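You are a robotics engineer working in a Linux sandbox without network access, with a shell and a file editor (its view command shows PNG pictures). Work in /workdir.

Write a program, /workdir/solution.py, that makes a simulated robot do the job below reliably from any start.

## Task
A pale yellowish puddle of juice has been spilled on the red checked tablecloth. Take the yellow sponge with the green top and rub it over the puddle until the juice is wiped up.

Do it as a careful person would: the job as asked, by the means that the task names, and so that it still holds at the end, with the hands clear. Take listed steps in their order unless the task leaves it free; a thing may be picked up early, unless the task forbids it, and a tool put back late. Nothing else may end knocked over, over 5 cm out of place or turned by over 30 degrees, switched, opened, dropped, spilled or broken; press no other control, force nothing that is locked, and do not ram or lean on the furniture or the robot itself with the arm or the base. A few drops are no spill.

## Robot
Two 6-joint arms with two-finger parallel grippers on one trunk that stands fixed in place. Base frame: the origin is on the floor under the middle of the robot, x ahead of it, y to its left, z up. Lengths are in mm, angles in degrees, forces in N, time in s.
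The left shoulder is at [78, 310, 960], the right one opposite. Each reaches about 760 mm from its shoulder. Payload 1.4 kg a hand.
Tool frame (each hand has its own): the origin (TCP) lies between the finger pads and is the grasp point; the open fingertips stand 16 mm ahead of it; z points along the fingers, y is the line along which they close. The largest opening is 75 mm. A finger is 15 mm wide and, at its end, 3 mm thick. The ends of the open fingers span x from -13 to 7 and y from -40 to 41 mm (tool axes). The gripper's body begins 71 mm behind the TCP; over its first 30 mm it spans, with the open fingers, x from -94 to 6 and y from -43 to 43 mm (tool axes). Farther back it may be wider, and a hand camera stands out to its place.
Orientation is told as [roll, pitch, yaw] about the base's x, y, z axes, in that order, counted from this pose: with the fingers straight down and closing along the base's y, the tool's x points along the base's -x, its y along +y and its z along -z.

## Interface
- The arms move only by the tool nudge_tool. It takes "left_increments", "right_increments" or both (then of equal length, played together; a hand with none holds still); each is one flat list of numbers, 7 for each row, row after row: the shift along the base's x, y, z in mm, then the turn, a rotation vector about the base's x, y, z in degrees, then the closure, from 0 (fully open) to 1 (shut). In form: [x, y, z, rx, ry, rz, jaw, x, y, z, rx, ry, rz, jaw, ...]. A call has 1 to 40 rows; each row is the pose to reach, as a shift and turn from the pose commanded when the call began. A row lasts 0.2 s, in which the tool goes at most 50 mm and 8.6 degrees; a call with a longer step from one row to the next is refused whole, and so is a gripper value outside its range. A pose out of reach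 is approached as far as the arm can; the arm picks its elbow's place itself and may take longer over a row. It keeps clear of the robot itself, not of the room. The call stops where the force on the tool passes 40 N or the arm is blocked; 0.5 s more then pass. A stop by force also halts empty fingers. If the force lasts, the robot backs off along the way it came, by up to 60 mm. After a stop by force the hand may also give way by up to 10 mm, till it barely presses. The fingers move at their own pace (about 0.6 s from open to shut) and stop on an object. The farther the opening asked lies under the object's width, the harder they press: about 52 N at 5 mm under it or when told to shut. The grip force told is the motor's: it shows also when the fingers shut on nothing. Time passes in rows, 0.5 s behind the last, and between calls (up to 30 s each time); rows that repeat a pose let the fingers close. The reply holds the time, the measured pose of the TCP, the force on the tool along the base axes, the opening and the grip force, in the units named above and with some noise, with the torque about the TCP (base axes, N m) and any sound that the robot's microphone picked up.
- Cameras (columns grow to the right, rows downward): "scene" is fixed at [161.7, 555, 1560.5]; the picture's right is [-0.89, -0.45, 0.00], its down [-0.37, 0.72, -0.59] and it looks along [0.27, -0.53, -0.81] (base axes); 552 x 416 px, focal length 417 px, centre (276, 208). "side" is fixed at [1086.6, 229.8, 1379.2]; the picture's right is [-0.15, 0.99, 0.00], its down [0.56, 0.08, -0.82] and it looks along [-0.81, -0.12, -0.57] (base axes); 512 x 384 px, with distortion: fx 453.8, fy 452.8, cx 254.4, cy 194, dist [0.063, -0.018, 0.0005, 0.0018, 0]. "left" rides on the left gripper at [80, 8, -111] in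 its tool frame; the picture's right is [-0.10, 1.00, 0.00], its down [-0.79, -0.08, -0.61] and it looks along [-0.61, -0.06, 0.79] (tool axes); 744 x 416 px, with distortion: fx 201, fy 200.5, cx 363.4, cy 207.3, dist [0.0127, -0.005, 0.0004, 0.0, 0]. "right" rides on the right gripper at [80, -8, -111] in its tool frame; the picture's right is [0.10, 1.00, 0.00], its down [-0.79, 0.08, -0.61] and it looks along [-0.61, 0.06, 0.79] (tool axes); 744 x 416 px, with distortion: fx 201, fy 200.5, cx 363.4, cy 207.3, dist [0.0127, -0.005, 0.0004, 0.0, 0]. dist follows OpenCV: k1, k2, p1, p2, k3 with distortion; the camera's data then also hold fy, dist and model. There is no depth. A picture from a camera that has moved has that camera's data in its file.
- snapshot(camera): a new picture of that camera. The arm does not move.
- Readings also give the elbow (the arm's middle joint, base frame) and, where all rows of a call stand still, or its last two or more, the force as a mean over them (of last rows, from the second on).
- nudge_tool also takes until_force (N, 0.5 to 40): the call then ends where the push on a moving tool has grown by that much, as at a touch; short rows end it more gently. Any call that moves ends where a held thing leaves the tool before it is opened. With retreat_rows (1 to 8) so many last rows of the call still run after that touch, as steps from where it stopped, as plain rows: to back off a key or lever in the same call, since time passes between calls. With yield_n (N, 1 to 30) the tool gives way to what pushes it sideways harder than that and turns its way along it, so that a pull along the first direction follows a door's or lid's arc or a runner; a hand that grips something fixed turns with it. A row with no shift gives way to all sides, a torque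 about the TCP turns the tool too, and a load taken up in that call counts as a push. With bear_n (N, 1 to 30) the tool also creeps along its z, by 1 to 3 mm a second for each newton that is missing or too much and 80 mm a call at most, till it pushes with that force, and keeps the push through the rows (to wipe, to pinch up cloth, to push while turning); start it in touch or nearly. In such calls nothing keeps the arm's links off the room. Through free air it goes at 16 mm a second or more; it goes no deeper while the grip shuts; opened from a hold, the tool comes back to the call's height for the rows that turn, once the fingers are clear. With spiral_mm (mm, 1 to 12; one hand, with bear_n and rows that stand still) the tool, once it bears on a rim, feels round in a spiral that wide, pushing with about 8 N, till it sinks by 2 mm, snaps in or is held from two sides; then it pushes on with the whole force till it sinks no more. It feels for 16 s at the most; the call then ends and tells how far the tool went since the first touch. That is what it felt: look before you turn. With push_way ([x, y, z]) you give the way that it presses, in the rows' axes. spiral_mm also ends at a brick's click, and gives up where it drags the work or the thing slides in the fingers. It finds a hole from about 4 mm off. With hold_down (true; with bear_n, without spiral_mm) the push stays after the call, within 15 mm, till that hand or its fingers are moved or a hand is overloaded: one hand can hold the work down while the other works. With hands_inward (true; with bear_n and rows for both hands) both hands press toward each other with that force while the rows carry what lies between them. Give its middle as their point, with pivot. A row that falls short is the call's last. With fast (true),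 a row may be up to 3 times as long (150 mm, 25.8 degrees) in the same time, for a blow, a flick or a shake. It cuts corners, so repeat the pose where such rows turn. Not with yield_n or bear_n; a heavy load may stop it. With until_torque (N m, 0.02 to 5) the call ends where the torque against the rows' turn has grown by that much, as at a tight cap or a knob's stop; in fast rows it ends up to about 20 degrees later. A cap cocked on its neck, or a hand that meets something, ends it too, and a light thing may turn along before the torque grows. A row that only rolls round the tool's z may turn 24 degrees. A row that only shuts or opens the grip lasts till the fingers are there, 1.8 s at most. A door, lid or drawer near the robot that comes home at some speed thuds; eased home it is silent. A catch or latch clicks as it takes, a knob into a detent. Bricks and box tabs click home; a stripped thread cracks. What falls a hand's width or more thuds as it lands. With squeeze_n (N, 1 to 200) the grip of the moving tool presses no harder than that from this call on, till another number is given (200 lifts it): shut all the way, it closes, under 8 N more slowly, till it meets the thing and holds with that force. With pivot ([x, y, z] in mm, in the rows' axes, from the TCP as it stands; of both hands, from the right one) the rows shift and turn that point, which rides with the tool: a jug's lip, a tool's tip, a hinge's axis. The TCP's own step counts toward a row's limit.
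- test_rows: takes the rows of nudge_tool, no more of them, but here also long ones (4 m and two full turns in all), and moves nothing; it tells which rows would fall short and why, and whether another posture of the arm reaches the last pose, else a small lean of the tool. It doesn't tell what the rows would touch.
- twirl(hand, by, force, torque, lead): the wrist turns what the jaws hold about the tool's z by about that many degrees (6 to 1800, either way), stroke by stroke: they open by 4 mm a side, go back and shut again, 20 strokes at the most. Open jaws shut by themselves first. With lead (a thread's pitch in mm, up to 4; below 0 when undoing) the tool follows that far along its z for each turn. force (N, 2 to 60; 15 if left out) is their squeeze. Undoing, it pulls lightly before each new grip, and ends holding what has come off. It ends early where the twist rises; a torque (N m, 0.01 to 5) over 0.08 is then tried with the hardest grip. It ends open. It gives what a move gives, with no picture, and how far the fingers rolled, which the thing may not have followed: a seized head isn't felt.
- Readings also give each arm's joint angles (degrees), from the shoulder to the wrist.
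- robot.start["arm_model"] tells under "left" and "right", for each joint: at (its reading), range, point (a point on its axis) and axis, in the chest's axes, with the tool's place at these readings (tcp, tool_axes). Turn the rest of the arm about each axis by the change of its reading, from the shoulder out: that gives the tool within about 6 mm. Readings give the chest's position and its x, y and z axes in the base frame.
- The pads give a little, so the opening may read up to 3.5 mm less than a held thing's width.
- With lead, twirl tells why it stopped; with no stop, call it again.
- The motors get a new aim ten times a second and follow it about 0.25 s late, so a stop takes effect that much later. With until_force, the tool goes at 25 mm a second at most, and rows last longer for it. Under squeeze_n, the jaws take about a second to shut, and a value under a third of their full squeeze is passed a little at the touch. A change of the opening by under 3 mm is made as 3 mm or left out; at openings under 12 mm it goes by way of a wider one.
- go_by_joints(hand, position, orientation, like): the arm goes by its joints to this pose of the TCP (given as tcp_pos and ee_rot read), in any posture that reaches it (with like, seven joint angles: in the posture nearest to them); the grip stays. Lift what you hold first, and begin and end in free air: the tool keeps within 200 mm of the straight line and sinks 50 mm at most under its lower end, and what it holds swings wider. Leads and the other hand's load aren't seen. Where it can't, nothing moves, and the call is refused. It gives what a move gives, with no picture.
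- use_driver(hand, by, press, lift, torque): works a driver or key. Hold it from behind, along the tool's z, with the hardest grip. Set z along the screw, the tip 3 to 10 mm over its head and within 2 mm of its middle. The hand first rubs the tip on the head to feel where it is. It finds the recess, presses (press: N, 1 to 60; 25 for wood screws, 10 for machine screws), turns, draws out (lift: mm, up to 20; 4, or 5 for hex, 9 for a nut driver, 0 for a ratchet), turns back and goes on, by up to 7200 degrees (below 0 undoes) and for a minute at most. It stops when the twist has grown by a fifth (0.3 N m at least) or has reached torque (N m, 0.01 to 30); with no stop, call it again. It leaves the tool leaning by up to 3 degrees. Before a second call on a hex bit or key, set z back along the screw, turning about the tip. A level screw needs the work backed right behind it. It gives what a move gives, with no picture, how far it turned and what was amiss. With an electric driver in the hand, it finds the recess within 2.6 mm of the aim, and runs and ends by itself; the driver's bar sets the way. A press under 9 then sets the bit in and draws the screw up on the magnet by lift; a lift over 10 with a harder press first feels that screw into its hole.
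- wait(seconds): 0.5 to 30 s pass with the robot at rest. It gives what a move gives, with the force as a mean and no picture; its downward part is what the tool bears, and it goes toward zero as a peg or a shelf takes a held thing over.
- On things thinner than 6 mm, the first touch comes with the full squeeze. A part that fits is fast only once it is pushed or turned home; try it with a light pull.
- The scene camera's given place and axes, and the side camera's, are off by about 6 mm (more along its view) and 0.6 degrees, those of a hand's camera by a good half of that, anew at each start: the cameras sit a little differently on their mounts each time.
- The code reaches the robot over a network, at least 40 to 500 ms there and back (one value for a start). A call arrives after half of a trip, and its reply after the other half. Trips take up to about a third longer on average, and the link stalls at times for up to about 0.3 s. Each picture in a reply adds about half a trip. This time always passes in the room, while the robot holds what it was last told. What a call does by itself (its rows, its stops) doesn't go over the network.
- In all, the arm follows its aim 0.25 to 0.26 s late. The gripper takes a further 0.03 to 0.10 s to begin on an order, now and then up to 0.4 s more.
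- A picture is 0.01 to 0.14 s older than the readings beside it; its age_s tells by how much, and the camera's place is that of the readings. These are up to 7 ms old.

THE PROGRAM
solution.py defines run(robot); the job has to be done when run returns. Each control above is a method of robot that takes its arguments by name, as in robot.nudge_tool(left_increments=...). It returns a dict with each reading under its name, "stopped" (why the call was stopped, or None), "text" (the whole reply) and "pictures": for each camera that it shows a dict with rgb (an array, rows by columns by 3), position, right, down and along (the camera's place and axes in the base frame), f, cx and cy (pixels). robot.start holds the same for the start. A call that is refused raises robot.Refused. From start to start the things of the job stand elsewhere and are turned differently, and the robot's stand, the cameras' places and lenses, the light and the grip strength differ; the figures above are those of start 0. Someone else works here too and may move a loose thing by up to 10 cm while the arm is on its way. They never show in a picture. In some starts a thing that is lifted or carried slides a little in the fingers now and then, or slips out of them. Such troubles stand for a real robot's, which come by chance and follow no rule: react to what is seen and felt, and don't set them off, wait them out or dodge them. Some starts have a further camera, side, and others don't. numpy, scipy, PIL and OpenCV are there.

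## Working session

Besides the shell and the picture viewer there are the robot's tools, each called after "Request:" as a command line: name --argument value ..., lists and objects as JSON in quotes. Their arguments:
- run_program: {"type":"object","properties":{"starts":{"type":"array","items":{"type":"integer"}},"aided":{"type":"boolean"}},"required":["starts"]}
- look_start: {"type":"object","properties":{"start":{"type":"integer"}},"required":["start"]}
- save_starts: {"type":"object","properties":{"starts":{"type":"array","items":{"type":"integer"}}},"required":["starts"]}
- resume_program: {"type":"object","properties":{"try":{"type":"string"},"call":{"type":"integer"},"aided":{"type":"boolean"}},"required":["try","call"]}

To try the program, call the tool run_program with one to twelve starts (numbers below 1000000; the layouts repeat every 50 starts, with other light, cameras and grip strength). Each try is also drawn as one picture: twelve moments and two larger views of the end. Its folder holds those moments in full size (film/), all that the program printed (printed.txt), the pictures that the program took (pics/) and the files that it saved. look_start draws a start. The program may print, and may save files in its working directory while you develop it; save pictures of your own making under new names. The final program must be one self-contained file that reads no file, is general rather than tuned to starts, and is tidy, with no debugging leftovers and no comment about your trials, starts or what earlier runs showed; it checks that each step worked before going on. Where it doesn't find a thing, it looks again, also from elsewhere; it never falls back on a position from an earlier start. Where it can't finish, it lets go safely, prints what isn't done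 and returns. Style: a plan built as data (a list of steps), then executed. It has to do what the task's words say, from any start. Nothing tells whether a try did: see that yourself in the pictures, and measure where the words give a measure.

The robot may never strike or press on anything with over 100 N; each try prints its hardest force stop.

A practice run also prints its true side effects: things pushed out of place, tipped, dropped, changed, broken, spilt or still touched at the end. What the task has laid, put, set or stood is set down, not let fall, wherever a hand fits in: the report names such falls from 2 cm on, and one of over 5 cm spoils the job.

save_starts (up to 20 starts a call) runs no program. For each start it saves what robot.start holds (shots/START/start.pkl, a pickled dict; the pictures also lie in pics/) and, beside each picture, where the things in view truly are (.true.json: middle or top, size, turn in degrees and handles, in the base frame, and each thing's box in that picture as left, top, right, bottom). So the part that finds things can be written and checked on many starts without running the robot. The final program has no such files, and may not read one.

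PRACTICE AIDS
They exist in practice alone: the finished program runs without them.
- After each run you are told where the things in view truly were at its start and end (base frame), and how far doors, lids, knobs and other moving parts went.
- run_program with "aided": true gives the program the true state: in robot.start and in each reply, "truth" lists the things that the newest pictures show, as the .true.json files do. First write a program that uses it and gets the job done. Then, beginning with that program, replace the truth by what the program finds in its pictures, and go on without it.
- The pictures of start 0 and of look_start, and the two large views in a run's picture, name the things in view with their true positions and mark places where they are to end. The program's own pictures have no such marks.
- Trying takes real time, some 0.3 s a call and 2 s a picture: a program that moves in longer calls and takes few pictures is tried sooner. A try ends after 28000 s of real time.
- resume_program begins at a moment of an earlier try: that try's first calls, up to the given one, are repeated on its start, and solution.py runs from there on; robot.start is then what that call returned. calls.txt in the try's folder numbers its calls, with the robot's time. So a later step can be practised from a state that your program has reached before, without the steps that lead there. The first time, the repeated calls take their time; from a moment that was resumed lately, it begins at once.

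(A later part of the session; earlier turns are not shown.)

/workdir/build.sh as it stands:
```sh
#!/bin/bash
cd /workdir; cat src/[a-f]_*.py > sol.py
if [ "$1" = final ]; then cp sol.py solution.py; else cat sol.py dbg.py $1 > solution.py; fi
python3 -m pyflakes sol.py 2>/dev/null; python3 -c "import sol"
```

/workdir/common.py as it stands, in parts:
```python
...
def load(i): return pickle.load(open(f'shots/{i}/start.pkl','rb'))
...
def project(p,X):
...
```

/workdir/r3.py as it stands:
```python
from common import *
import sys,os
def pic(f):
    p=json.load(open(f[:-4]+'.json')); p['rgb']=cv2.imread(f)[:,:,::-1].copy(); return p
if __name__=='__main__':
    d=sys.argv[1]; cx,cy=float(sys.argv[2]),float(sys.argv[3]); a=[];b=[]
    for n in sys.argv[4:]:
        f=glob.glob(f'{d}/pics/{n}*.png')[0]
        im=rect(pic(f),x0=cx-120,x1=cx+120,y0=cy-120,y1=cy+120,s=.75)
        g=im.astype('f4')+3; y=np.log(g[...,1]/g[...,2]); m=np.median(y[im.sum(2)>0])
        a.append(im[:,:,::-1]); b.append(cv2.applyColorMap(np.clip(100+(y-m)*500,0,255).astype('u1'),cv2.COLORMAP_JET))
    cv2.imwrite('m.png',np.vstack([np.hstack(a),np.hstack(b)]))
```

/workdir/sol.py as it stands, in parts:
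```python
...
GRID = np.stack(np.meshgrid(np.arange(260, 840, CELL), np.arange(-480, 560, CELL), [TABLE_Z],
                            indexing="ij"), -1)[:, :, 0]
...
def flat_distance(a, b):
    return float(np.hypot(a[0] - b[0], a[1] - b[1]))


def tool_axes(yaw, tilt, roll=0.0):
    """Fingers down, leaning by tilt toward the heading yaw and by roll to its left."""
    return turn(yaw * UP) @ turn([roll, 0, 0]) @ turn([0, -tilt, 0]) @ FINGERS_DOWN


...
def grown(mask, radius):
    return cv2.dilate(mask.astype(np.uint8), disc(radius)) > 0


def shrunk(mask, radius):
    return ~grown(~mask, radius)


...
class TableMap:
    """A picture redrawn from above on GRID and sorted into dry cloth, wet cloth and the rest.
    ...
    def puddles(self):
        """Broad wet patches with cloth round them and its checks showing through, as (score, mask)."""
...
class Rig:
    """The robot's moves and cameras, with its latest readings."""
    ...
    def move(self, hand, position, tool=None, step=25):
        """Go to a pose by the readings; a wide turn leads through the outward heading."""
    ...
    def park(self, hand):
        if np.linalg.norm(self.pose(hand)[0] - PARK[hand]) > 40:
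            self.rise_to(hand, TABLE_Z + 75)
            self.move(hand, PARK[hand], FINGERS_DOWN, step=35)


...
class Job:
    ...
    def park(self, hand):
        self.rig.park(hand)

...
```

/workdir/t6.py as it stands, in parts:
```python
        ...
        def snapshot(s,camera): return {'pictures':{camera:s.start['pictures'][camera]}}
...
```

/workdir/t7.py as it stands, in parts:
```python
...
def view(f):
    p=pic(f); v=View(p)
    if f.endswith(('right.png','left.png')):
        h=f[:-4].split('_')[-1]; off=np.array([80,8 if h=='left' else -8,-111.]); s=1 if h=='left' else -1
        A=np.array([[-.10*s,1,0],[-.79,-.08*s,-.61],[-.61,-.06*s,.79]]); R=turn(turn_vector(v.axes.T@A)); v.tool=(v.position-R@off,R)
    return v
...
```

```bash
cd /workdir && ls runs/011_start24/pics/*left.png | head -6; ls runs/011_start4/pics/*right.png | sed -n '3,7p;17,22p'; python3 - <<'E'
import glob,cv2,numpy as np
a=sorted(glob.glob('runs/011_start24/pics/*left.png'))[1:4]
b=sorted(glob.glob('runs/011_start4/pics/*right.png'))
k=[i for i,f in enumerate(b)]
fs=a+b[4:7]+b[16:19]
ims=[]
for f in fs:
    im=cv2.imread(f); im=cv2.resize(im[30:330,150:600],None,fx=1.4,fy=1.4); cv2.putText(im,f[5:],(5,15),0,.5,(0,255,255),1); ims.append(im)
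cv2.imwrite('m.png',np.vstack([np.hstack(ims[k:k+3]) for k in range(0,9,3)]))
E
grep -n -E '^\[(8[4-9]|9[0-5])\.' runs/011_start4/trace.txt | cut -c1-200
```

```text
runs/011_start24/pics/000_left.png
runs/011_start24/pics/013_left.png
runs/011_start24/pics/015_left.png
runs/011_start24/pics/017_left.png
runs/011_start24/pics/029_left.png
runs/011_start24/pics/033_left.png
runs/011_start4/pics/014_right.png
runs/011_start4/pics/016_right.png
runs/011_start4/pics/018_right.png
runs/011_start4/pics/023_right.png
runs/011_start4/pics/025_right.png
runs/011_start4/pics/057_right.png
runs/011_start4/pics/059_right.png
runs/011_start4/pics/069_right.png
runs/011_start4/pics/083_right.png
runs/011_start4/pics/087_right.png
runs/011_start4/pics/100_right.png
56:[84.1] move right [559.2, 98.8, 809.1] ->  @[556.6, 98.9, 801.5] [6.6, -40.7, 17.3] F[3.3, 2.6, -0.5] g37.3/6.9 
57:[84.9] move right [559.2, 98.8, 801.1] ->  @[560.0, 100.2, 806.7] [7.0, -41.3, 17.2] F[-7.5, -6.1, 0.5] g37.3/6.4 
58:[86.0] shift right [-0.0, -0.0, -8.0] ->  @[561.4, 100.6, 802.6] [7.1, -41.6, 17.1] F[-3.5, -3.0, 1.9] g37.3/7.2 
59:[87.1] shift right [-0.0, -0.0, -8.0] ->  @[561.6, 101.9, 798.1] [7.3, -41.8, 17.1] F[4.6, 2.8, 1.1] g37.3/6.9 
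60:[88.2] shift right [0.0, 0.0, 5.4] ->  @[561.4, 101.6, 797.6] [7.2, -41.8, 17.1] F[-8.0, -7.3, 2.0] g37.3/7.0 
61:[88.2] touch_down right ->  @[561.4, 101.6, 797.6] [7.2, -41.8, 17.1] F[-8.0, -7.3, 2.0] g37.3/7.0 
62:[89.2] shift right [0.0, 0.0, 0.0] ->  @[561.5, 101.4, 797.0] [7.3, -41.7, 17.1] F[4.6, 5.0, 0.0] g74.9/0.0 
63:[89.2] set_opening right 75.0 ->  @[561.5, 101.4, 797.0] [7.3, -41.7, 17.1] F[4.6, 5.0, 0.0] g74.9/0.0 
64:[91.3] shift right [-42.5, -22.6, 68.0] ->  @[520.4, 76.7, 852.5] [6.8, -40.5, 17.9] F[7.1, 5.8, -0.1] g74.9/0.1 
65:[91.3] rise_to right 850.0 ->  @[520.4, 76.7, 852.5] [6.8, -40.5, 17.9] F[7.1, 5.8, -0.1] g74.9/0.1 
66:[91.3] measure_sponge right -> EXC  
67:[91.3] lay_down right home -> EXC  
68:[91.3] rise_to right 835.0 ->  @[520.4, 76.7, 852.5] [6.8, -40.5, 17.9] F[7.1, 5.8, -0.1] g74.9/0.1 
70:[95.5] move right [300.0, -400.0, 960.0] .. ->  @[298.9, -397.3, 968.1] [0.3, -0.8, -0.4] F[-4.3, 1.9, -2.0] g74.9/0.0 
71:[95.5] let_go ->   
```

View /workdir/m.png

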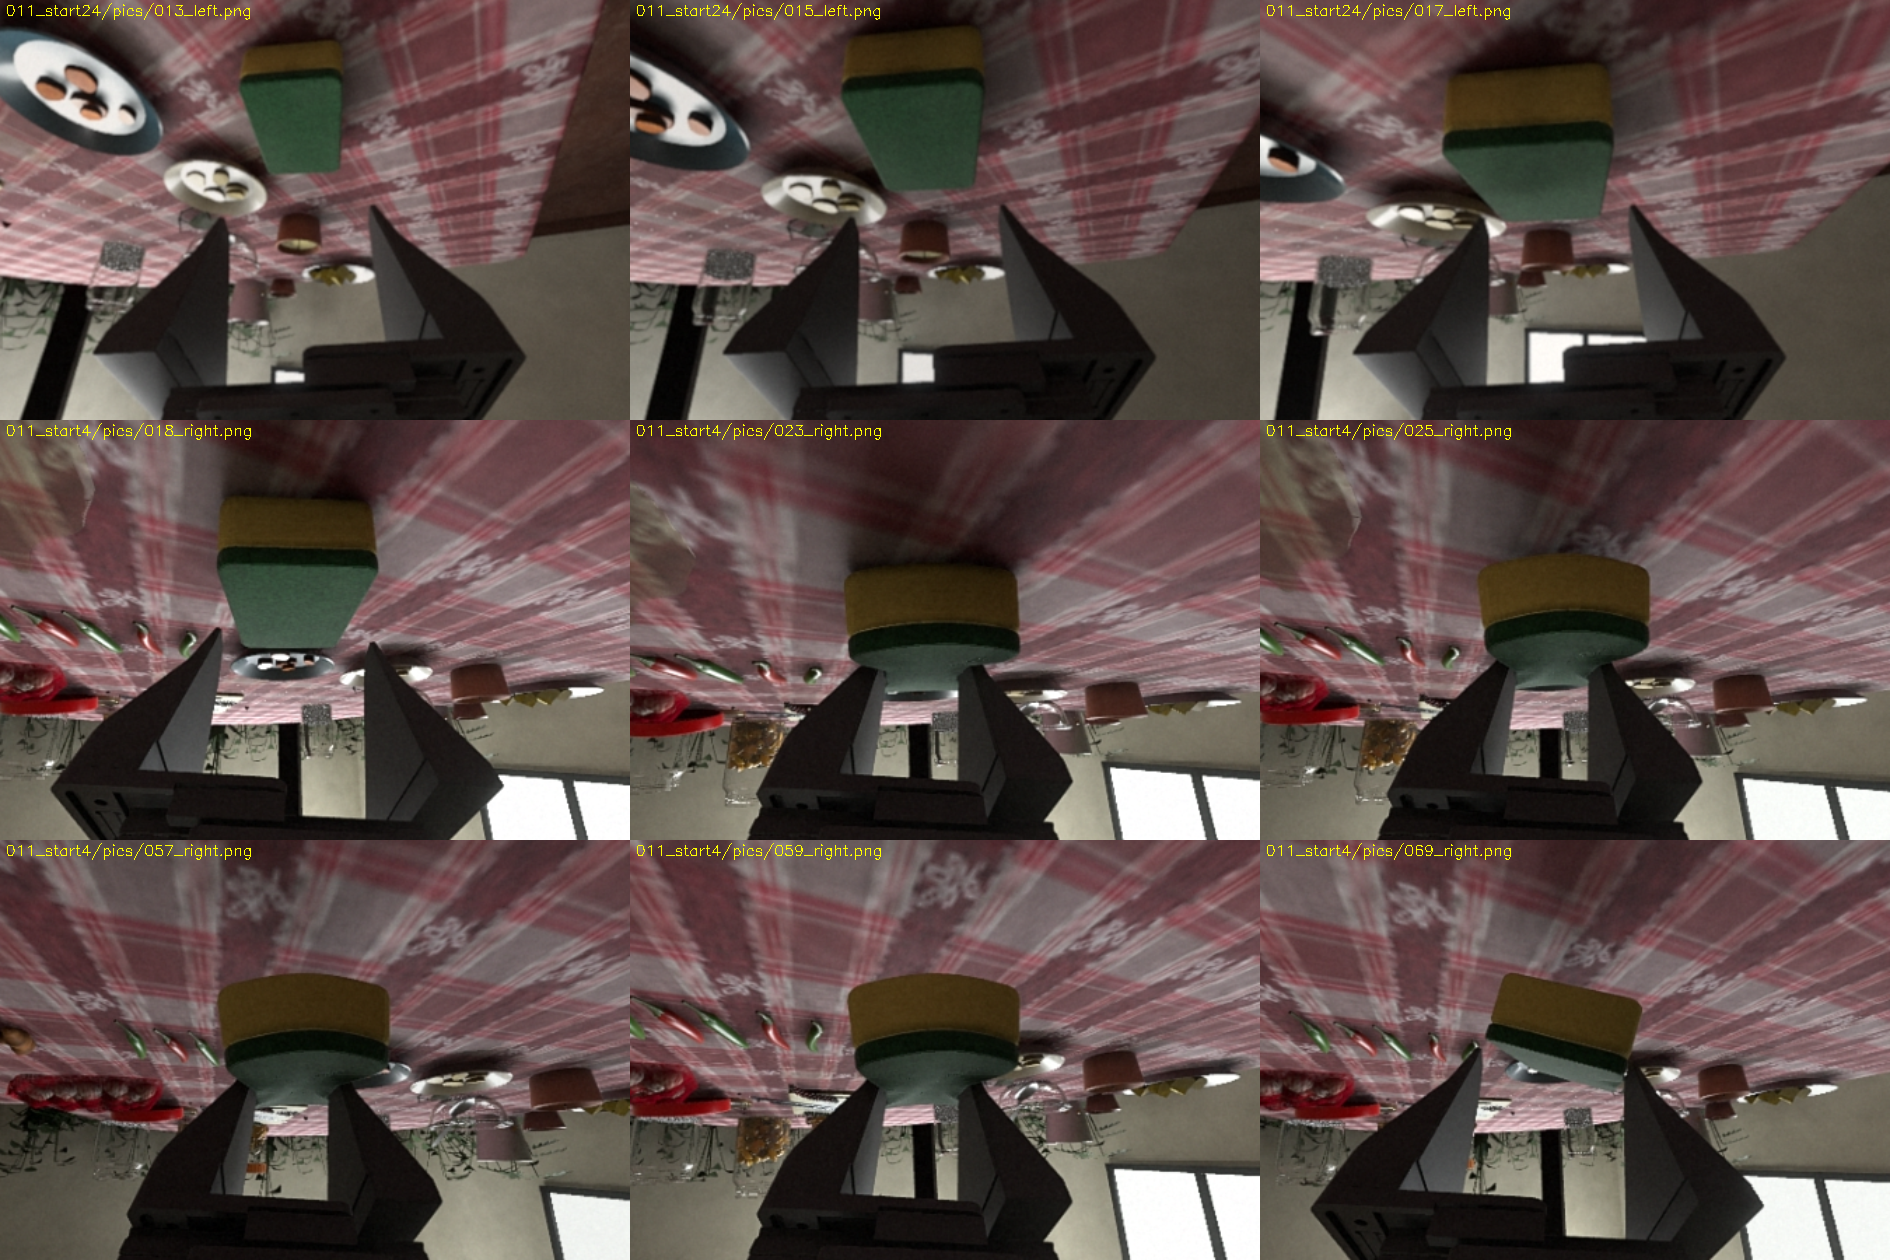

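```bash
cd /workdir && cat > e5.py <<'E'

def run(robot):
    rig=Rig(robot); h='left'
    rig.park(h); rig.park('right')
    rig.move(h,np.array([620,233,930.]),tool_axes(66,40,-4))
    r=robot.test_rows(left_increments=[0,0,0,0,0,0,0]); print(list(r.keys()))
    def watch(tag,n=5):
        R=rig.readings; t0=R['clock']; out=[R]
        for _ in range(n):
            R=robot.snapshot(camera='side') if n==7 else robot.wait(seconds=0.5); out.append(R)
        rig.readings=R; e=np.array(R[h+'_tcp_pos'])
        print(tag,e,' '.join(f"{q['clock']-t0:.1f}:{(np.array(q[h+'_tcp_pos'])-e).round().astype(int).tolist()}" for q in out[:-1]),np.round(R[h+'_wrist_force']))
    watch('arrive',7)
    def go(v,prof):
        rig.readings=robot.nudge_tool(left_increments=[float(x) for s in prof for x in (*(np.array(v)*s),0,0,0,0)])
    def sm(n): t=np.arange(1,n+1)/n; return t-np.sin(2*np.pi*t)/(2*np.pi)
    for name,prof in (('lin2',[.5,1]),('lin5',np.arange(1,6)/5),('sm6',sm(6)),('sm10',sm(10))):
        for v in ([0,0,-20],[0,0,-20],[0,0,40]):
            go(v,prof); watch(f'{name} {v}',3)
    for v in ([0,0,-30],[3,0,0],[3,0,0],[3,0,0],[-3,0,0],[-3,0,0],[-3,0,0],[0,3,0],[0,3,0],[0,3,0],[0,-3,0],[0,-3,0],[0,-3,0],[-25,-50,0],[25,50,0]):
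        go(v,sm(8)); watch(f'sm8 {v}',1)
E
./build.sh e5.py
```

```text
(no output)
```

Request:
run_program --starts '[24]'

```text
start 24: the program crashed; ended at 10 s after 11 calls; force stops 0; side effects: sponge was laid on the spill, not wiped over it; picture: runs/012_start24/film.png
truly, at the start (base frame, mm): sponge middle [629.0, 237.0, 776.0]
truly, at the end (base frame, mm): sponge middle [629.0, 237.0, 776.0]; ginger slice middle [749.0, 269.0, 768.0], turned -20.0 degrees; ginger slice middle [754.0, 298.0, 773.0], turned -170.0 degrees; ginger slice middle [752.0, 298.0, 768.0], turned -90.0 degrees; white saucer middle [765.0, 280.0, 769.0], turned -90.0 degrees; turmeric slice middle [752.0, 170.0, 768.0], turned 120.0 degrees; ginger slice middle [777.0, 259.0, 767.0], turned 50.0 degrees; turmeric slice middle [747.0, 136.0, 767.0], turned 50.0 degrees; ginger slice middle [783.0, 290.0, 768.0], turned 120.0 degrees; turmeric slice middle [769.0, 153.0, 773.0], turned -170.0 degrees; turmeric slice middle [767.0, 150.0, 768.0], turned -90.0 degrees; blue saucer middle [765.0, 145.0, 769.0], turned -90.0 degrees; candle middle [740.0, 415.0, 782.0], turned -90.0 degrees; turmeric slice middle [776.0, 128.0, 769.0], turned -20.0 degrees; chilli middle [759.0, 47.0, 764.0], turned -90.0 degrees; leafy twig middle [884.0, 332.0, 766.0], turned -90.0 degrees
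['stopped', 'text', 'every row is in reach', 'pictures']
Traceback (most recent call last):
  File "solution.py", line 976, in run
    watch('arrive',7)
    ~~~~~^^^^^^^^^^^^
  File "solution.py", line 974, in watch
    rig.readings=R; e=np.array(R[h+'_tcp_pos'])
                               ~^^^^^^^^^^^^^^
KeyError: 'left_tcp_pos'
```

```bash
cd /workdir && sed -i "s/watch('arrive',7)/watch('arrive',5)/" e5.py && ./build.sh e5.py
```

```text
(no output)
```

Request:
run_program --starts '[24]'

```text
start 24: the program ran to its end; ended at 132 s after 87 calls; force stops 0; side effects: sponge was laid on the spill, not wiped over it; picture: runs/013_start24/film.png
truly, at the start (base frame, mm): sponge middle [629.0, 237.0, 776.0]
truly, at the end (base frame, mm): sponge middle [629.0, 237.0, 776.0]; ginger slice middle [749.0, 269.0, 768.0], turned -20.0 degrees; ginger slice middle [754.0, 298.0, 773.0], turned -170.0 degrees; ginger slice middle [752.0, 298.0, 768.0], turned -90.0 degrees; turmeric slice middle [752.0, 170.0, 768.0], turned 120.0 degrees; white saucer middle [765.0, 280.0, 769.0], turned -90.0 degrees; ginger slice middle [777.0, 259.0, 767.0], turned 50.0 degrees; turmeric slice middle [747.0, 136.0, 767.0], turned 50.0 degrees; ginger slice middle [783.0, 290.0, 768.0], turned 120.0 degrees; turmeric slice middle [769.0, 153.0, 773.0], turned -170.0 degrees; turmeric slice middle [767.0, 150.0, 768.0], turned -90.0 degrees; blue saucer middle [765.0, 145.0, 769.0], turned -90.0 degrees; turmeric slice middle [776.0, 128.0, 769.0], turned -20.0 degrees; candle middle [740.0, 415.0, 782.0], turned -90.0 degrees; chilli middle [759.0, 47.0, 764.0], turned -90.0 degrees; chilli middle [758.0, 16.0, 763.0], turned -93.0 degrees
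['stopped', 'text', 'every row is in reach', 'pictures']
arrive [603.8 250.4 930.1] 0.0:[2, 0, 3] 1.4:[0, 0, 0] 2.6:[0, 0, 0] 3.8:[0, 0, 0] 5.0:[0, 0, 0] [2. 0. 0.]
lin2 [0, 0, -20] [600.5 251.1 901.5] 0.0:[0, 0, 0] 1.2:[0, 0, 0] 2.4:[0, 0, 0] [ 8. -2.  1.]
lin2 [0, 0, -20] [599.7 251.5 881.8] 0.0:[0, 0, 0] 1.2:[0, 0, 0] 2.4:[0, 0, 0] [ 8. -3.  0.]
lin2 [0, 0, 40] [602.7 250.6 937.6] 0.0:[0, 0, 0] 1.2:[0, 0, 0] 2.4:[0, 0, 0] [-2.  1.  1.]
lin5 [0, 0, -20] [600.6 250.8 902.7] 0.0:[0, 0, 0] 1.2:[0, 0, 0] 2.4:[0, 0, 0] [ 7. -1.  1.]
lin5 [0, 0, -20] [599.8 250.7 882.8] 0.0:[0, 0, 0] 1.2:[0, 0, 0] 2.4:[0, 0, 0] [ 6. -2. -1.]
lin5 [0, 0, 40] [602.3 250.9 935.5] 0.0:[0, 0, 0] 1.2:[0, 0, 0] 2.4:[0, 0, 0] [-3.  1.  0.]
sm6 [0, 0, -20] [600.8 251.1 902.8] 0.0:[0, 0, 0] 1.2:[0, 0, 0] 2.5:[0, 0, 0] [ 7. -2.  1.]
sm6 [0, 0, -20] [600.9 251.1 883.3] 0.0:[0, 0, 0] 1.3:[0, 0, 0] 2.4:[0, 0, 0] [ 7. -2.  0.]
sm6 [0, 0, 40] [602.  251.3 933.7] 0.0:[0, 0, 0] 1.3:[0, 0, 0] 2.4:[0, 0, 0] [-4.  1. -0.]
sm10 [0, 0, -20] [601.1 251.3 903. ] 0.0:[0, 0, 0] 1.1:[0, 0, 0] 2.3:[0, 0, 0] [ 7. -2.  1.]
sm10 [0, 0, -20] [600.5 251.1 883.9] 0.0:[0, 0, 0] 1.2:[0, 0, 0] 2.4:[0, 0, 0] [ 6. -2. -0.]
sm10 [0, 0, 40] [602.2 251.  933.2] 0.0:[0, 1, 1] 1.2:[0, 0, 0] 2.4:[0, 0, 0] [ 0. -0.  0.]
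sm8 [0, 0, -30] [601.  251.2 893.3] 0.0:[0, 0, 0] [ 7. -2.  0.]
sm8 [3, 0, 0] [604.9 250.5 902.3] 0.0:[0, 0, 0] [-5.  1. -1.]
sm8 [3, 0, 0] [608.5 250.3 905. ] 0.0:[0, 0, 0] [-7.  1. -2.]
sm8 [3, 0, 0] [611.1 250.1 904.9] 0.0:[0, 0, 0] [-5.  2. -2.]
sm8 [-3, 0, 0] [608.  250.4 895.8] 0.0:[0, 0, 0] [ 5. -2.  0.]
sm8 [-3, 0, 0] [604.3 250.7 892.6] 0.0:[0, 0, 0] [ 8. -3.  1.]
sm8 [-3, 0, 0] [601.1 251.2 893. ] 0.0:[0, 0, 0] [ 7. -2.  1.]
sm8 [0, 3, 0] [600.2 252.8 893. ] 0.0:[0, 0, 0] [ 7. -3.  0.]
sm8 [0, 3, 0] [601.3 255.8 893.2] 0.0:[0, 0, 0] [-1.  0. -1.]
sm8 [0, 3, 0] [601.  258.7 893.2] 0.0:[0, 0, 0] [ 4. -2. -1.]
sm8 [0, -3, 0] [600.7 257.5 893.6] 0.0:[0, 0, 0] [-2.  1. -2.]
sm8 [0, -3, 0] [601.6 255.8 897. ] 0.0:[0, 0, -1] [-4.  2. -2.]
sm8 [0, -3, 0] [603.1 252.2 902.6] 0.0:[0, 0, 0] [-4.  2.  0.]
sm8 [-25, -50, 0] [577.8 201.3 892.3] 0.0:[0, 0, 0] [ 7. -2.  0.]
sm8 [25, 50, 0] [601.4 250.3 904.8] 0.0:[0, 0, 0] [-8.  2. -1.]
```

```bash
cd /workdir && grep -E 'lay_down|check_cloth|measure_sp|find_p|touch_down|set_opening' runs/011_start5/trace.txt | cut -c1-170 | head -24; grep -E 'check_cloth|stroke' runs/011_start5/trace.txt | cut -c1-120; python3 t7.py runs/011_start5 runs/011_start27
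```

```text
[14.4] find_puddle -> (10628, [591.0, -100.0, 760.0])  
[14.4] plan -> park(right) pick_up(left,[P(556,60,792.0,10)]) lay_down(left,handover) park(left) pick_up(right,[P(556,60,792.0,10)]) wipe() lay_down(right,handover) check
[27.7] measure_sponge left -> P(619,40,797.5,-9)  
[29.9] measure_sponge left -> P(619,39,799.9,-9)  
[31.4] measure_sponge left -> P(618,40,799.0,-8)  
[37.6] set_opening left 36.0 ->  @[612.0, 40.9, 789.8] [0.0, -35.1, -8.8] F[-12.0, 6.8, 1.0] g35.1/9.5 
[47.5] touch_down left ->  @[554.7, 58.4, 784.4] [-1.4, -36.9, 10.6] F[-4.9, 3.5, 1.7] g35.2/10.3 
[48.5] set_opening left 75.0 ->  @[554.7, 58.5, 784.2] [-1.4, -36.9, 10.6] F[-1.0, 1.1, 2.0] g75.0/0.0 
[50.9] measure_sponge left -> P(562,60,796.4,7)  
[50.9] lay_down left handover ->   
[60.2] measure_sponge right -> P(564,62,791.3,6)  
[63.2] measure_sponge right -> P(559,56,782.0,6)  
[64.8] measure_sponge right -> P(564,64,792.5,6)  
[66.2] measure_sponge right -> P(563,61,791.1,6)  
[72.4] set_opening right 36.0 ->  @[560.8, 62.3, 791.5] [4.8, -36.6, 3.4] F[2.0, 1.9, 0.8] g35.5/6.6 
[80.9] touch_down right ->  @[597.0, -11.1, 800.3] [6.1, -36.4, 6.4] F[4.2, 2.9, 0.2] g35.5/6.4 
[123.4] touch_down right ->  @[552.8, 60.6, 791.2] [6.4, -36.7, 6.5] F[-5.0, -5.0, 1.7] g35.5/6.2 
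[124.5] set_opening right 75.0 ->  @[552.2, 60.4, 790.3] [6.4, -36.7, 6.5] F[0.8, 0.4, 2.0] g74.5/0.0 
[126.8] measure_sponge right -> P(530,94,790.6,35)  
[126.8] lay_down right handover -> EXC  
[130.9] plan -> park(left) pick_up(right,[P(556,60,792.0,10)]) wipe() lay_down(right,handover) check_cloth() park(right) pick_up(left,[P(618,40,799.0,-8)]) lay_down(left,
[138.1] measure_sponge right -> P(531,93,790.0,35)  
[141.1] measure_sponge right -> P(531,91,791.1,35)  
[142.6] measure_sponge right -> P(531,91,791.3,35)  
[14.4] plan -> park(right) pick_up(left,[P(556,60,792.0,10)]) lay_down(left,handover) park(left) pick_up(right,[P(556,60
   stroke [622.2, -181.7, 791.7] [6.7, -35.1, 6.6] [6.2, 2.4, -0.8] 35.5 6.6
   stroke [571.4, -18.9, 800.1] [6.3, -36.1, 6.9] [-7.2, -4.4, -0.4] 35.5 5.7
   stroke [577.7, -185.7, 789.9] [7.5, -35.7, 6.6] [5.6, 2.9, -0.2] 35.5 6.3
   stroke [548.6, -24.8, 793.3] [6.3, -36.1, 6.9] [-7.6, -4.4, 1.2] 35.5 6.5
   stroke [604.8, -176.4, 788.8] [8.2, -36.8, 6.4] [6.2, 3.3, -0.1] 35.5 6.6
   stroke [597.2, -18.0, 792.8] [5.8, -36.5, 6.8] [-7.6, -5.0, -0.8] 35.5 6.2
[130.9] plan -> park(left) pick_up(right,[P(556,60,792.0,10)]) wipe() lay_down(right,handover) check_cloth() park(right)
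   stroke [628.4, -163.3, 784.4] [4.0, -38.8, 10.0] [4.7, 4.4, 0.3] 36.8 6.6
   stroke [575.7, -29.8, 787.2] [-1.4, -38.3, 10.4] [-10.4, -7.6, 2.2] 36.8 6.8
   stroke [580.7, -171.5, 783.7] [4.3, -38.5, 9.9] [4.1, 4.8, 1.2] 36.8 6.8
   stroke [555.7, -36.4, 786.5] [-1.8, -38.2, 10.4] [-0.4, -4.8, 2.3] 36.8 7.1
   stroke [604.5, -169.7, 784.4] [3.9, -38.6, 9.9] [5.5, 3.7, 0.8] 36.8 6.7
   stroke [600.0, -27.1, 787.2] [-1.4, -38.3, 10.3] [-10.0, -8.6, 3.0] 36.8 6.7
[209.0] check_cloth -> (88, [561.0, -176.0, 760.0])  
[209.0] plan -> park(left) pick_up(right,[P(556,60,792.0,10)]) wipe() lay_down(right,handover) check_cloth() park(right)
   stroke [569.5, -184.6, 779.9] [4.6, -38.1, 5.8] [3.0, 3.7, 0.1] 37.0 8.2
   stroke [549.7, -158.9, 782.8] [-0.2, -38.2, 6.4] [0.4, -2.2, 0.9] 37.0 7.8
   stroke [555.0, -187.1, 779.8] [4.8, -38.3, 5.7] [3.0, 5.0, 0.9] 37.0 7.2
   stroke [561.7, -167.9, 779.9] [-2.2, -37.2, 6.5] [-5.3, -5.0, 3.1] 37.0 7.4
[273.7] check_cloth -> (68, [560.0, -174.0, 760.0])  
[273.7] plan -> park(left) pick_up(right,[P(556,60,792.0,10)]) wipe() lay_down(right,handover) check_cloth() park(right)
   stroke [569.5, -179.7, 778.2] [4.7, -37.7, 6.6] [1.6, 3.3, 1.0] 36.1 7.8
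   stroke [550.0, -156.4, 781.5] [-0.9, -38.2, 7.0] [-0.8, -2.6, 1.1] 36.1 8.6
   stroke [556.2, -179.4, 777.9] [5.1, -38.3, 6.5] [3.5, 4.0, 1.9] 36.1 7.7
   stroke [561.9, -167.1, 778.1] [-3.0, -36.8, 7.2] [-5.8, -6.1, 4.8] 36.1 8.3
[342.1] check_cloth -> (0, None)  
```

View /workdir/m.png

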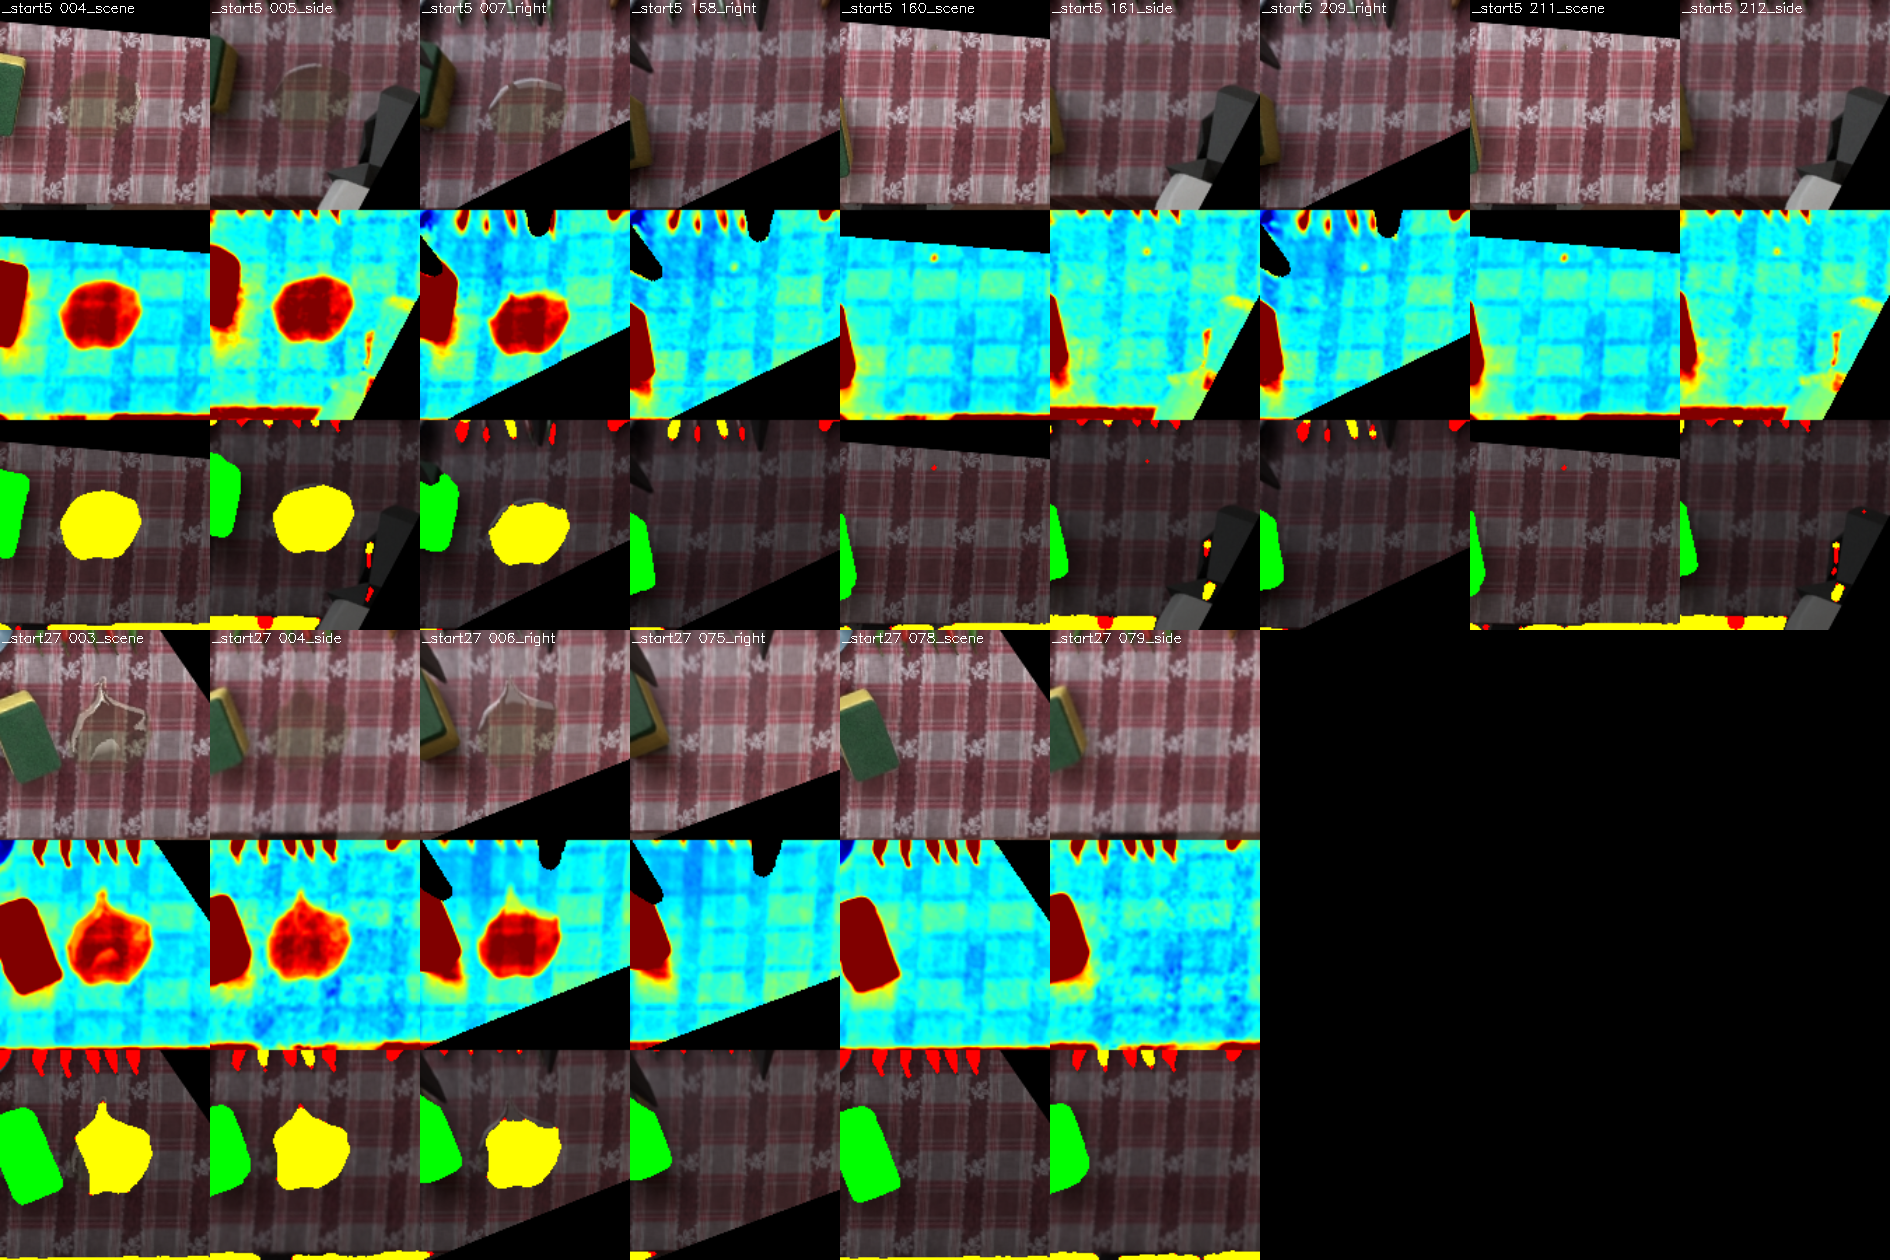

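```bash
cd /workdir && cat t2.py common.py | head -40; cat > t10.py <<'E'
from t7 import *
import multiprocessing as mp
PUD={0:(543,-156),1:(499,-95),2:(490,-150),3:(483,-103),4:(547,-46),5:(593,-97),6:(546,-51),7:(591,-155),8:(503,-154),9:(541,-154),10:(541,-100),11:(500,-53),12:(548,-55),13:(542,-103),14:(594,-97),15:(492,-109),16:(548,-160),17:(487,-99),18:(538,-98),19:(494,-97),20:(541,-50),21:(543,-59),22:(544,-101),23:(591,-50),24:(577,-51),25:(595,-99),26:(540,-50),27:(596,-155),28:(589,-56),29:(539,-109)}
def feats(f):
    i=int(re.search(r'(?:start|shots/)(\d+)',f).group(1)); v=view(f); T=TableMap(v); out=[]
    im=cv2.remap(v.rgb,v.project(GRID).astype('f4'),None,1); L=np.log(im[...,0]+4)
    for s,p in T.puddles():
        c=GRID[p].mean(0); ring=grown(p,24)&~grown(p,8); rs=ring&T.seen
        ev=np.sqrt(np.linalg.eigvalsh(np.cov(GRID[p][:,:2].T)))
        core=shrunk(p,4)
        out.append((flat_distance(c,PUD[i])<55,f,c[:2].round(),p.sum()*4,T.seen[ring].mean(),T.cloth[rs].mean(),np.median(T.tint[core]),np.ptp(np.percentile(T.tint[core],[10,90])),np.median(L[core])-np.median(L[rs]),p.sum()*4/(4*np.pi*ev[1]**2),np.ptp(np.percentile(L[core],[5,95]))))
    return out
if __name__=='__main__':
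    fs=glob.glob('shots/*/pics/*.png')
    for d in glob.glob('runs/011*'):
        a=sorted(glob.glob(d+'/pics/*.png')); fs+=a[4:15]
    fs+=sorted(glob.glob('runs/011_start24/pics/*.png'))[15:40]+sorted(glob.glob('runs/011_start4/pics/*.png'))[30:50]
    R=[r for o in mp.Pool(2).map(feats,fs) for r in o]
    pickle.dump(R,open('feat.pkl','wb'))
    np.set_printoptions(precision=2,suppress=True,linewidth=200)
    print(len(fs),'area ringseen ringcloth tint spread dL round Lrange')
    for t in (True,False):
        A=np.array([r[3:] for r in R if r[0]==t]); print(t,len(A)); print(np.percentile(A,[0,2,10,50,90,98,100],axis=0))
E
python3 t10.py
```

```text
from common import load,truth
import sol,time,sys
from sol import *
def tru(i):
    sp=[t for t in truth(i) if t['name']=='sponge'][0]; c=np.array(sp['corners'])[:,:2]
    e=[c[1]-c[0],c[2]-c[1]]; e=max(e,key=np.linalg.norm); return np.array(sp['centre']),bearing(e)
if __name__=='__main__':
  for i in range(30):
    s=load(i); c,yaw=tru(i); print(i,end=' ')
    for h,p in s['pictures'].items():
        v=View(p,read_pose(s,h) if h in('left','right') else None)
        if v.tool: v.position=v.position+v.tool[1]@mount_offset([v])
        f=find_sponges(v)
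        print(f'| {h}',*[f'{(x.top-c-[0,0,16]).round().astype(int)} {wrap(x.yaw-yaw,180):.0f} m{x.misfit:.1f}'+(f' l{x.lean.round(0)}' if v.tool else '') for x in f],end=' ')
    print()
import pickle,json,glob,numpy as np,cv2
def load(i): return pickle.load(open(f'shots/{i}/start.pkl','rb'))
def truth(i):
    out={}
    for f in glob.glob(f'shots/{i}/pics/*.true.json'):
        for t in json.load(open(f))['things']: out[(t['name'],tuple(t['centre']))]=t
    return list(out.values())
def project(p,X):
    X=np.asarray(X,float)-np.asarray(p['position'])
    z=X@np.asarray(p['along']); zz=np.maximum(z,1e-3)
    x=X@np.asarray(p['right'])/zz; y=X@np.asarray(p['down'])/zz
    r2=x*x+y*y
    if p.get('dist') is not None:
        k1,k2,p1,p2,k3=p['dist']
        k=1+k1*r2+k2*r2**2+k3*r2**3
        x,y=x*k+2*p1*x*y+p2*(r2+2*x*x),y*k+p1*(r2+2*y*y)+2*p2*x*y
    u=x*p['f']+p['cx']; v=y*p.get('fy',p['f'])+p['cy']
    bad=(z<10)|(r2>5)
    return np.where(bad,-1e3,u),np.where(bad,-1e3,v)
def rect(p,z=760,x0=300,x1=800,y0=-400,y1=450,s=2):
    xs=np.arange(x1,x0,-s);ys=np.arange(y1,y0,-s)
    X,Y=np.meshgrid(xs,ys,indexing='ij')
    u,v=project(p,np.stack([X,Y,X*0+z],-1))
    return cv2.remap(p['rgb'],u.astype('f4'),v.astype('f4'),cv2.INTER_LINEAR)
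253 area ringseen ringcloth tint spread dL round Lrange
True 192
[[ 1824.       0.45     0.68     0.08     0.03    -0.23     0.4      0.28]
 [ 3468.88     0.57     0.79     0.09     0.04    -0.2      0.46     0.3 ]
 [ 5156.       0.64     0.93     0.12     0.04    -0.17     0.59     0.33]
 [ 8432.       1.       1.       0.14     0.05    -0.13     0.81     0.43]
 [ 9969.6      1.       1.       0.15     0.06    -0.       0.87     0.5 ]
 [12346.48     1.       1.       0.15     0.08     0.16     0.9      0.69]
 [14856.       1.       1.       0.16     0.09     0.25     0.96     0.73]]
False 101
[[ 1588.       0.47     0.61     0.09     0.03    -1.38     0.09     0.22]
 [ 1612.       0.59     0.63     0.09     0.04    -1.33     0.15     0.24]
 [ 1700.       0.63     0.66     0.1      0.05    -1.03     0.3      0.32]
 [ 2984.       0.97     0.79     0.14     0.1     -0.41     0.55     0.74]
 [ 9940.       1.       1.       0.2      0.16    -0.08     0.8      1.73]
 [14408.       1.       1.       0.27     0.19     0.02     0.93     1.98]
 [23108.       1.       1.       0.28     0.21     0.24     0.97     2.08]]
```

```bash
cd /workdir && python3 - <<'E'
import pickle,numpy as np
R=pickle.load(open('feat.pkl','rb'))
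ok=lambda r: r[5]>.66 and r[7]<.11 and abs(r[8])<.35 and r[10]<.9 and r[3]>1800
print(sum(ok(r) for r in R if r[0]))
for r in R:
    if ok(r)!=r[0]: print(r[0],r[1],r[2],np.round(r[3:],2).tolist())
E
python3 - <<'E'
from common import *
s=load(12); print([k for k in s]); print(s['left_joint angles'], s['arm_model']['left'])
E
```

```text
192
False shots/3/pics/000_left.png [541. -95.] [9108.0, 1.0, 1.0, 0.14, 0.05, -0.13, 0.84, 0.33]
False shots/17/pics/000_left.png [ 782. -219.] [7040.0, 1.0, 0.69, 0.11, 0.07, -0.22, 0.24, 0.88]
False shots/27/pics/000_left.png [ 678. -167.] [11588.0, 0.99, 0.8, 0.13, 0.05, -0.1, 0.73, 0.31]
False shots/9/pics/000_left.png [503. -61.] [5976.0, 1.0, 1.0, 0.14, 0.05, -0.15, 0.95, 0.24]
False shots/9/pics/000_left.png [ 804. -184.] [6956.0, 1.0, 0.85, 0.09, 0.05, -0.2, 0.35, 0.76]
False shots/19/pics/000_left.png [508. -39.] [6144.0, 1.0, 0.9, 0.13, 0.05, -0.1, 0.97, 0.3]
False shots/19/pics/000_left.png [ 815. -128.] [4836.0, 0.99, 0.85, 0.09, 0.08, -0.2, 0.35, 0.81]
False shots/22/pics/000_left.png [476. -68.] [6596.0, 1.0, 1.0, 0.14, 0.05, -0.15, 0.83, 0.34]
False shots/20/pics/000_left.png [484. -16.] [5604.0, 0.7, 1.0, 0.15, 0.04, -0.14, 0.77, 0.44]
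False shots/15/pics/000_left.png [463. -58.] [7076.0, 1.0, 1.0, 0.14, 0.05, -0.16, 0.93, 0.35]
False shots/15/pics/000_left.png [ 783. -196.] [5408.0, 0.74, 0.69, 0.09, 0.06, -0.08, 0.28, 0.83]
False runs/011_start14/pics/014_left.png [ 640. -211.] [12920.0, 0.63, 1.0, 0.14, 0.06, -0.13, 0.51, 0.39]
False runs/011_start14/pics/016_left.png [ 606. -152.] [9096.0, 0.64, 0.99, 0.13, 0.06, -0.14, 0.55, 0.34]
False runs/011_start14/pics/018_left.png [ 604. -153.] [9564.0, 0.64, 0.98, 0.14, 0.05, -0.15, 0.56, 0.35]
False runs/011_start12/pics/007_left.png [504.   5.] [3080.0, 0.62, 1.0, 0.14, 0.05, -0.12, 0.61, 0.29]
False runs/011_start12/pics/011_left.png [490. -10.] [6124.0, 1.0, 1.0, 0.14, 0.05, -0.15, 0.85, 0.39]
False runs/011_start12/pics/015_left.png [501.   4.] [3120.0, 0.62, 1.0, 0.14, 0.04, -0.09, 0.59, 0.31]
False runs/011_start12/pics/023_left.png [503.   4.] [3272.0, 0.63, 1.0, 0.14, 0.05, -0.12, 0.63, 0.29]
False runs/011_start12/pics/031_left.png [502.   3.] [3212.0, 0.62, 1.0, 0.14, 0.05, -0.1, 0.59, 0.3]
['stopped', 'text', 'clock', 'left_tcp_pos', 'left_ee_rot', 'left_wrist_force', 'left_moment', 'left_grip_width', 'left_grip_force', 'left_joint angles', 'left_elbow', 'right_tcp_pos', 'right_ee_rot', 'right_wrist_force', 'right_moment', 'right_grip_width', 'right_grip_force', 'right_joint angles', 'right_elbow', 'chest position', 'chest axes', 'pictures', 'arm_model']
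[9.4, 4.4, 0.0, 95.4, 81.0, 89.6, 9.3] {'at': [9.4, 4.41, 0.0, 95.43, 80.96, 89.59, 9.31], 'range': [[-148.0, 173.0], [-88.0, 118.0], [0.0, 0.0], [2.0, 175.0], [-88.0, 88.0], [2.0, 178.0], [-118.0, 118.0]], 'point': [[60.0, 300.0, -40.9], [79.7, 296.7, 0.0], [79.7, 296.7, 0.0], [99.8, 293.4, 263.2], [348.0, 252.3, 280.4], [386.0, 246.0, 205.9], [346.5, 252.3, 171.2]], 'axis': [[0.0, 0.0, -1.0], [0.1633, 0.9866, 0.0], [0.0, 0.0, 0.0], [0.1633, 0.9866, 0.0], [0.1633, 0.9866, 0.0], [0.9865, -0.1633, -0.0141], [0.0151, 0.0048, 0.9999]], 'slides': [False, False, False, False, False, False, False], 'tcp': [300.5, 251.8, 40.8], 'tool_axes': [[-0.9999, 0.0015, 0.0151], [0.0014, 1.0, -0.0048], [-0.0151, -0.0048, -0.9999]]}
```

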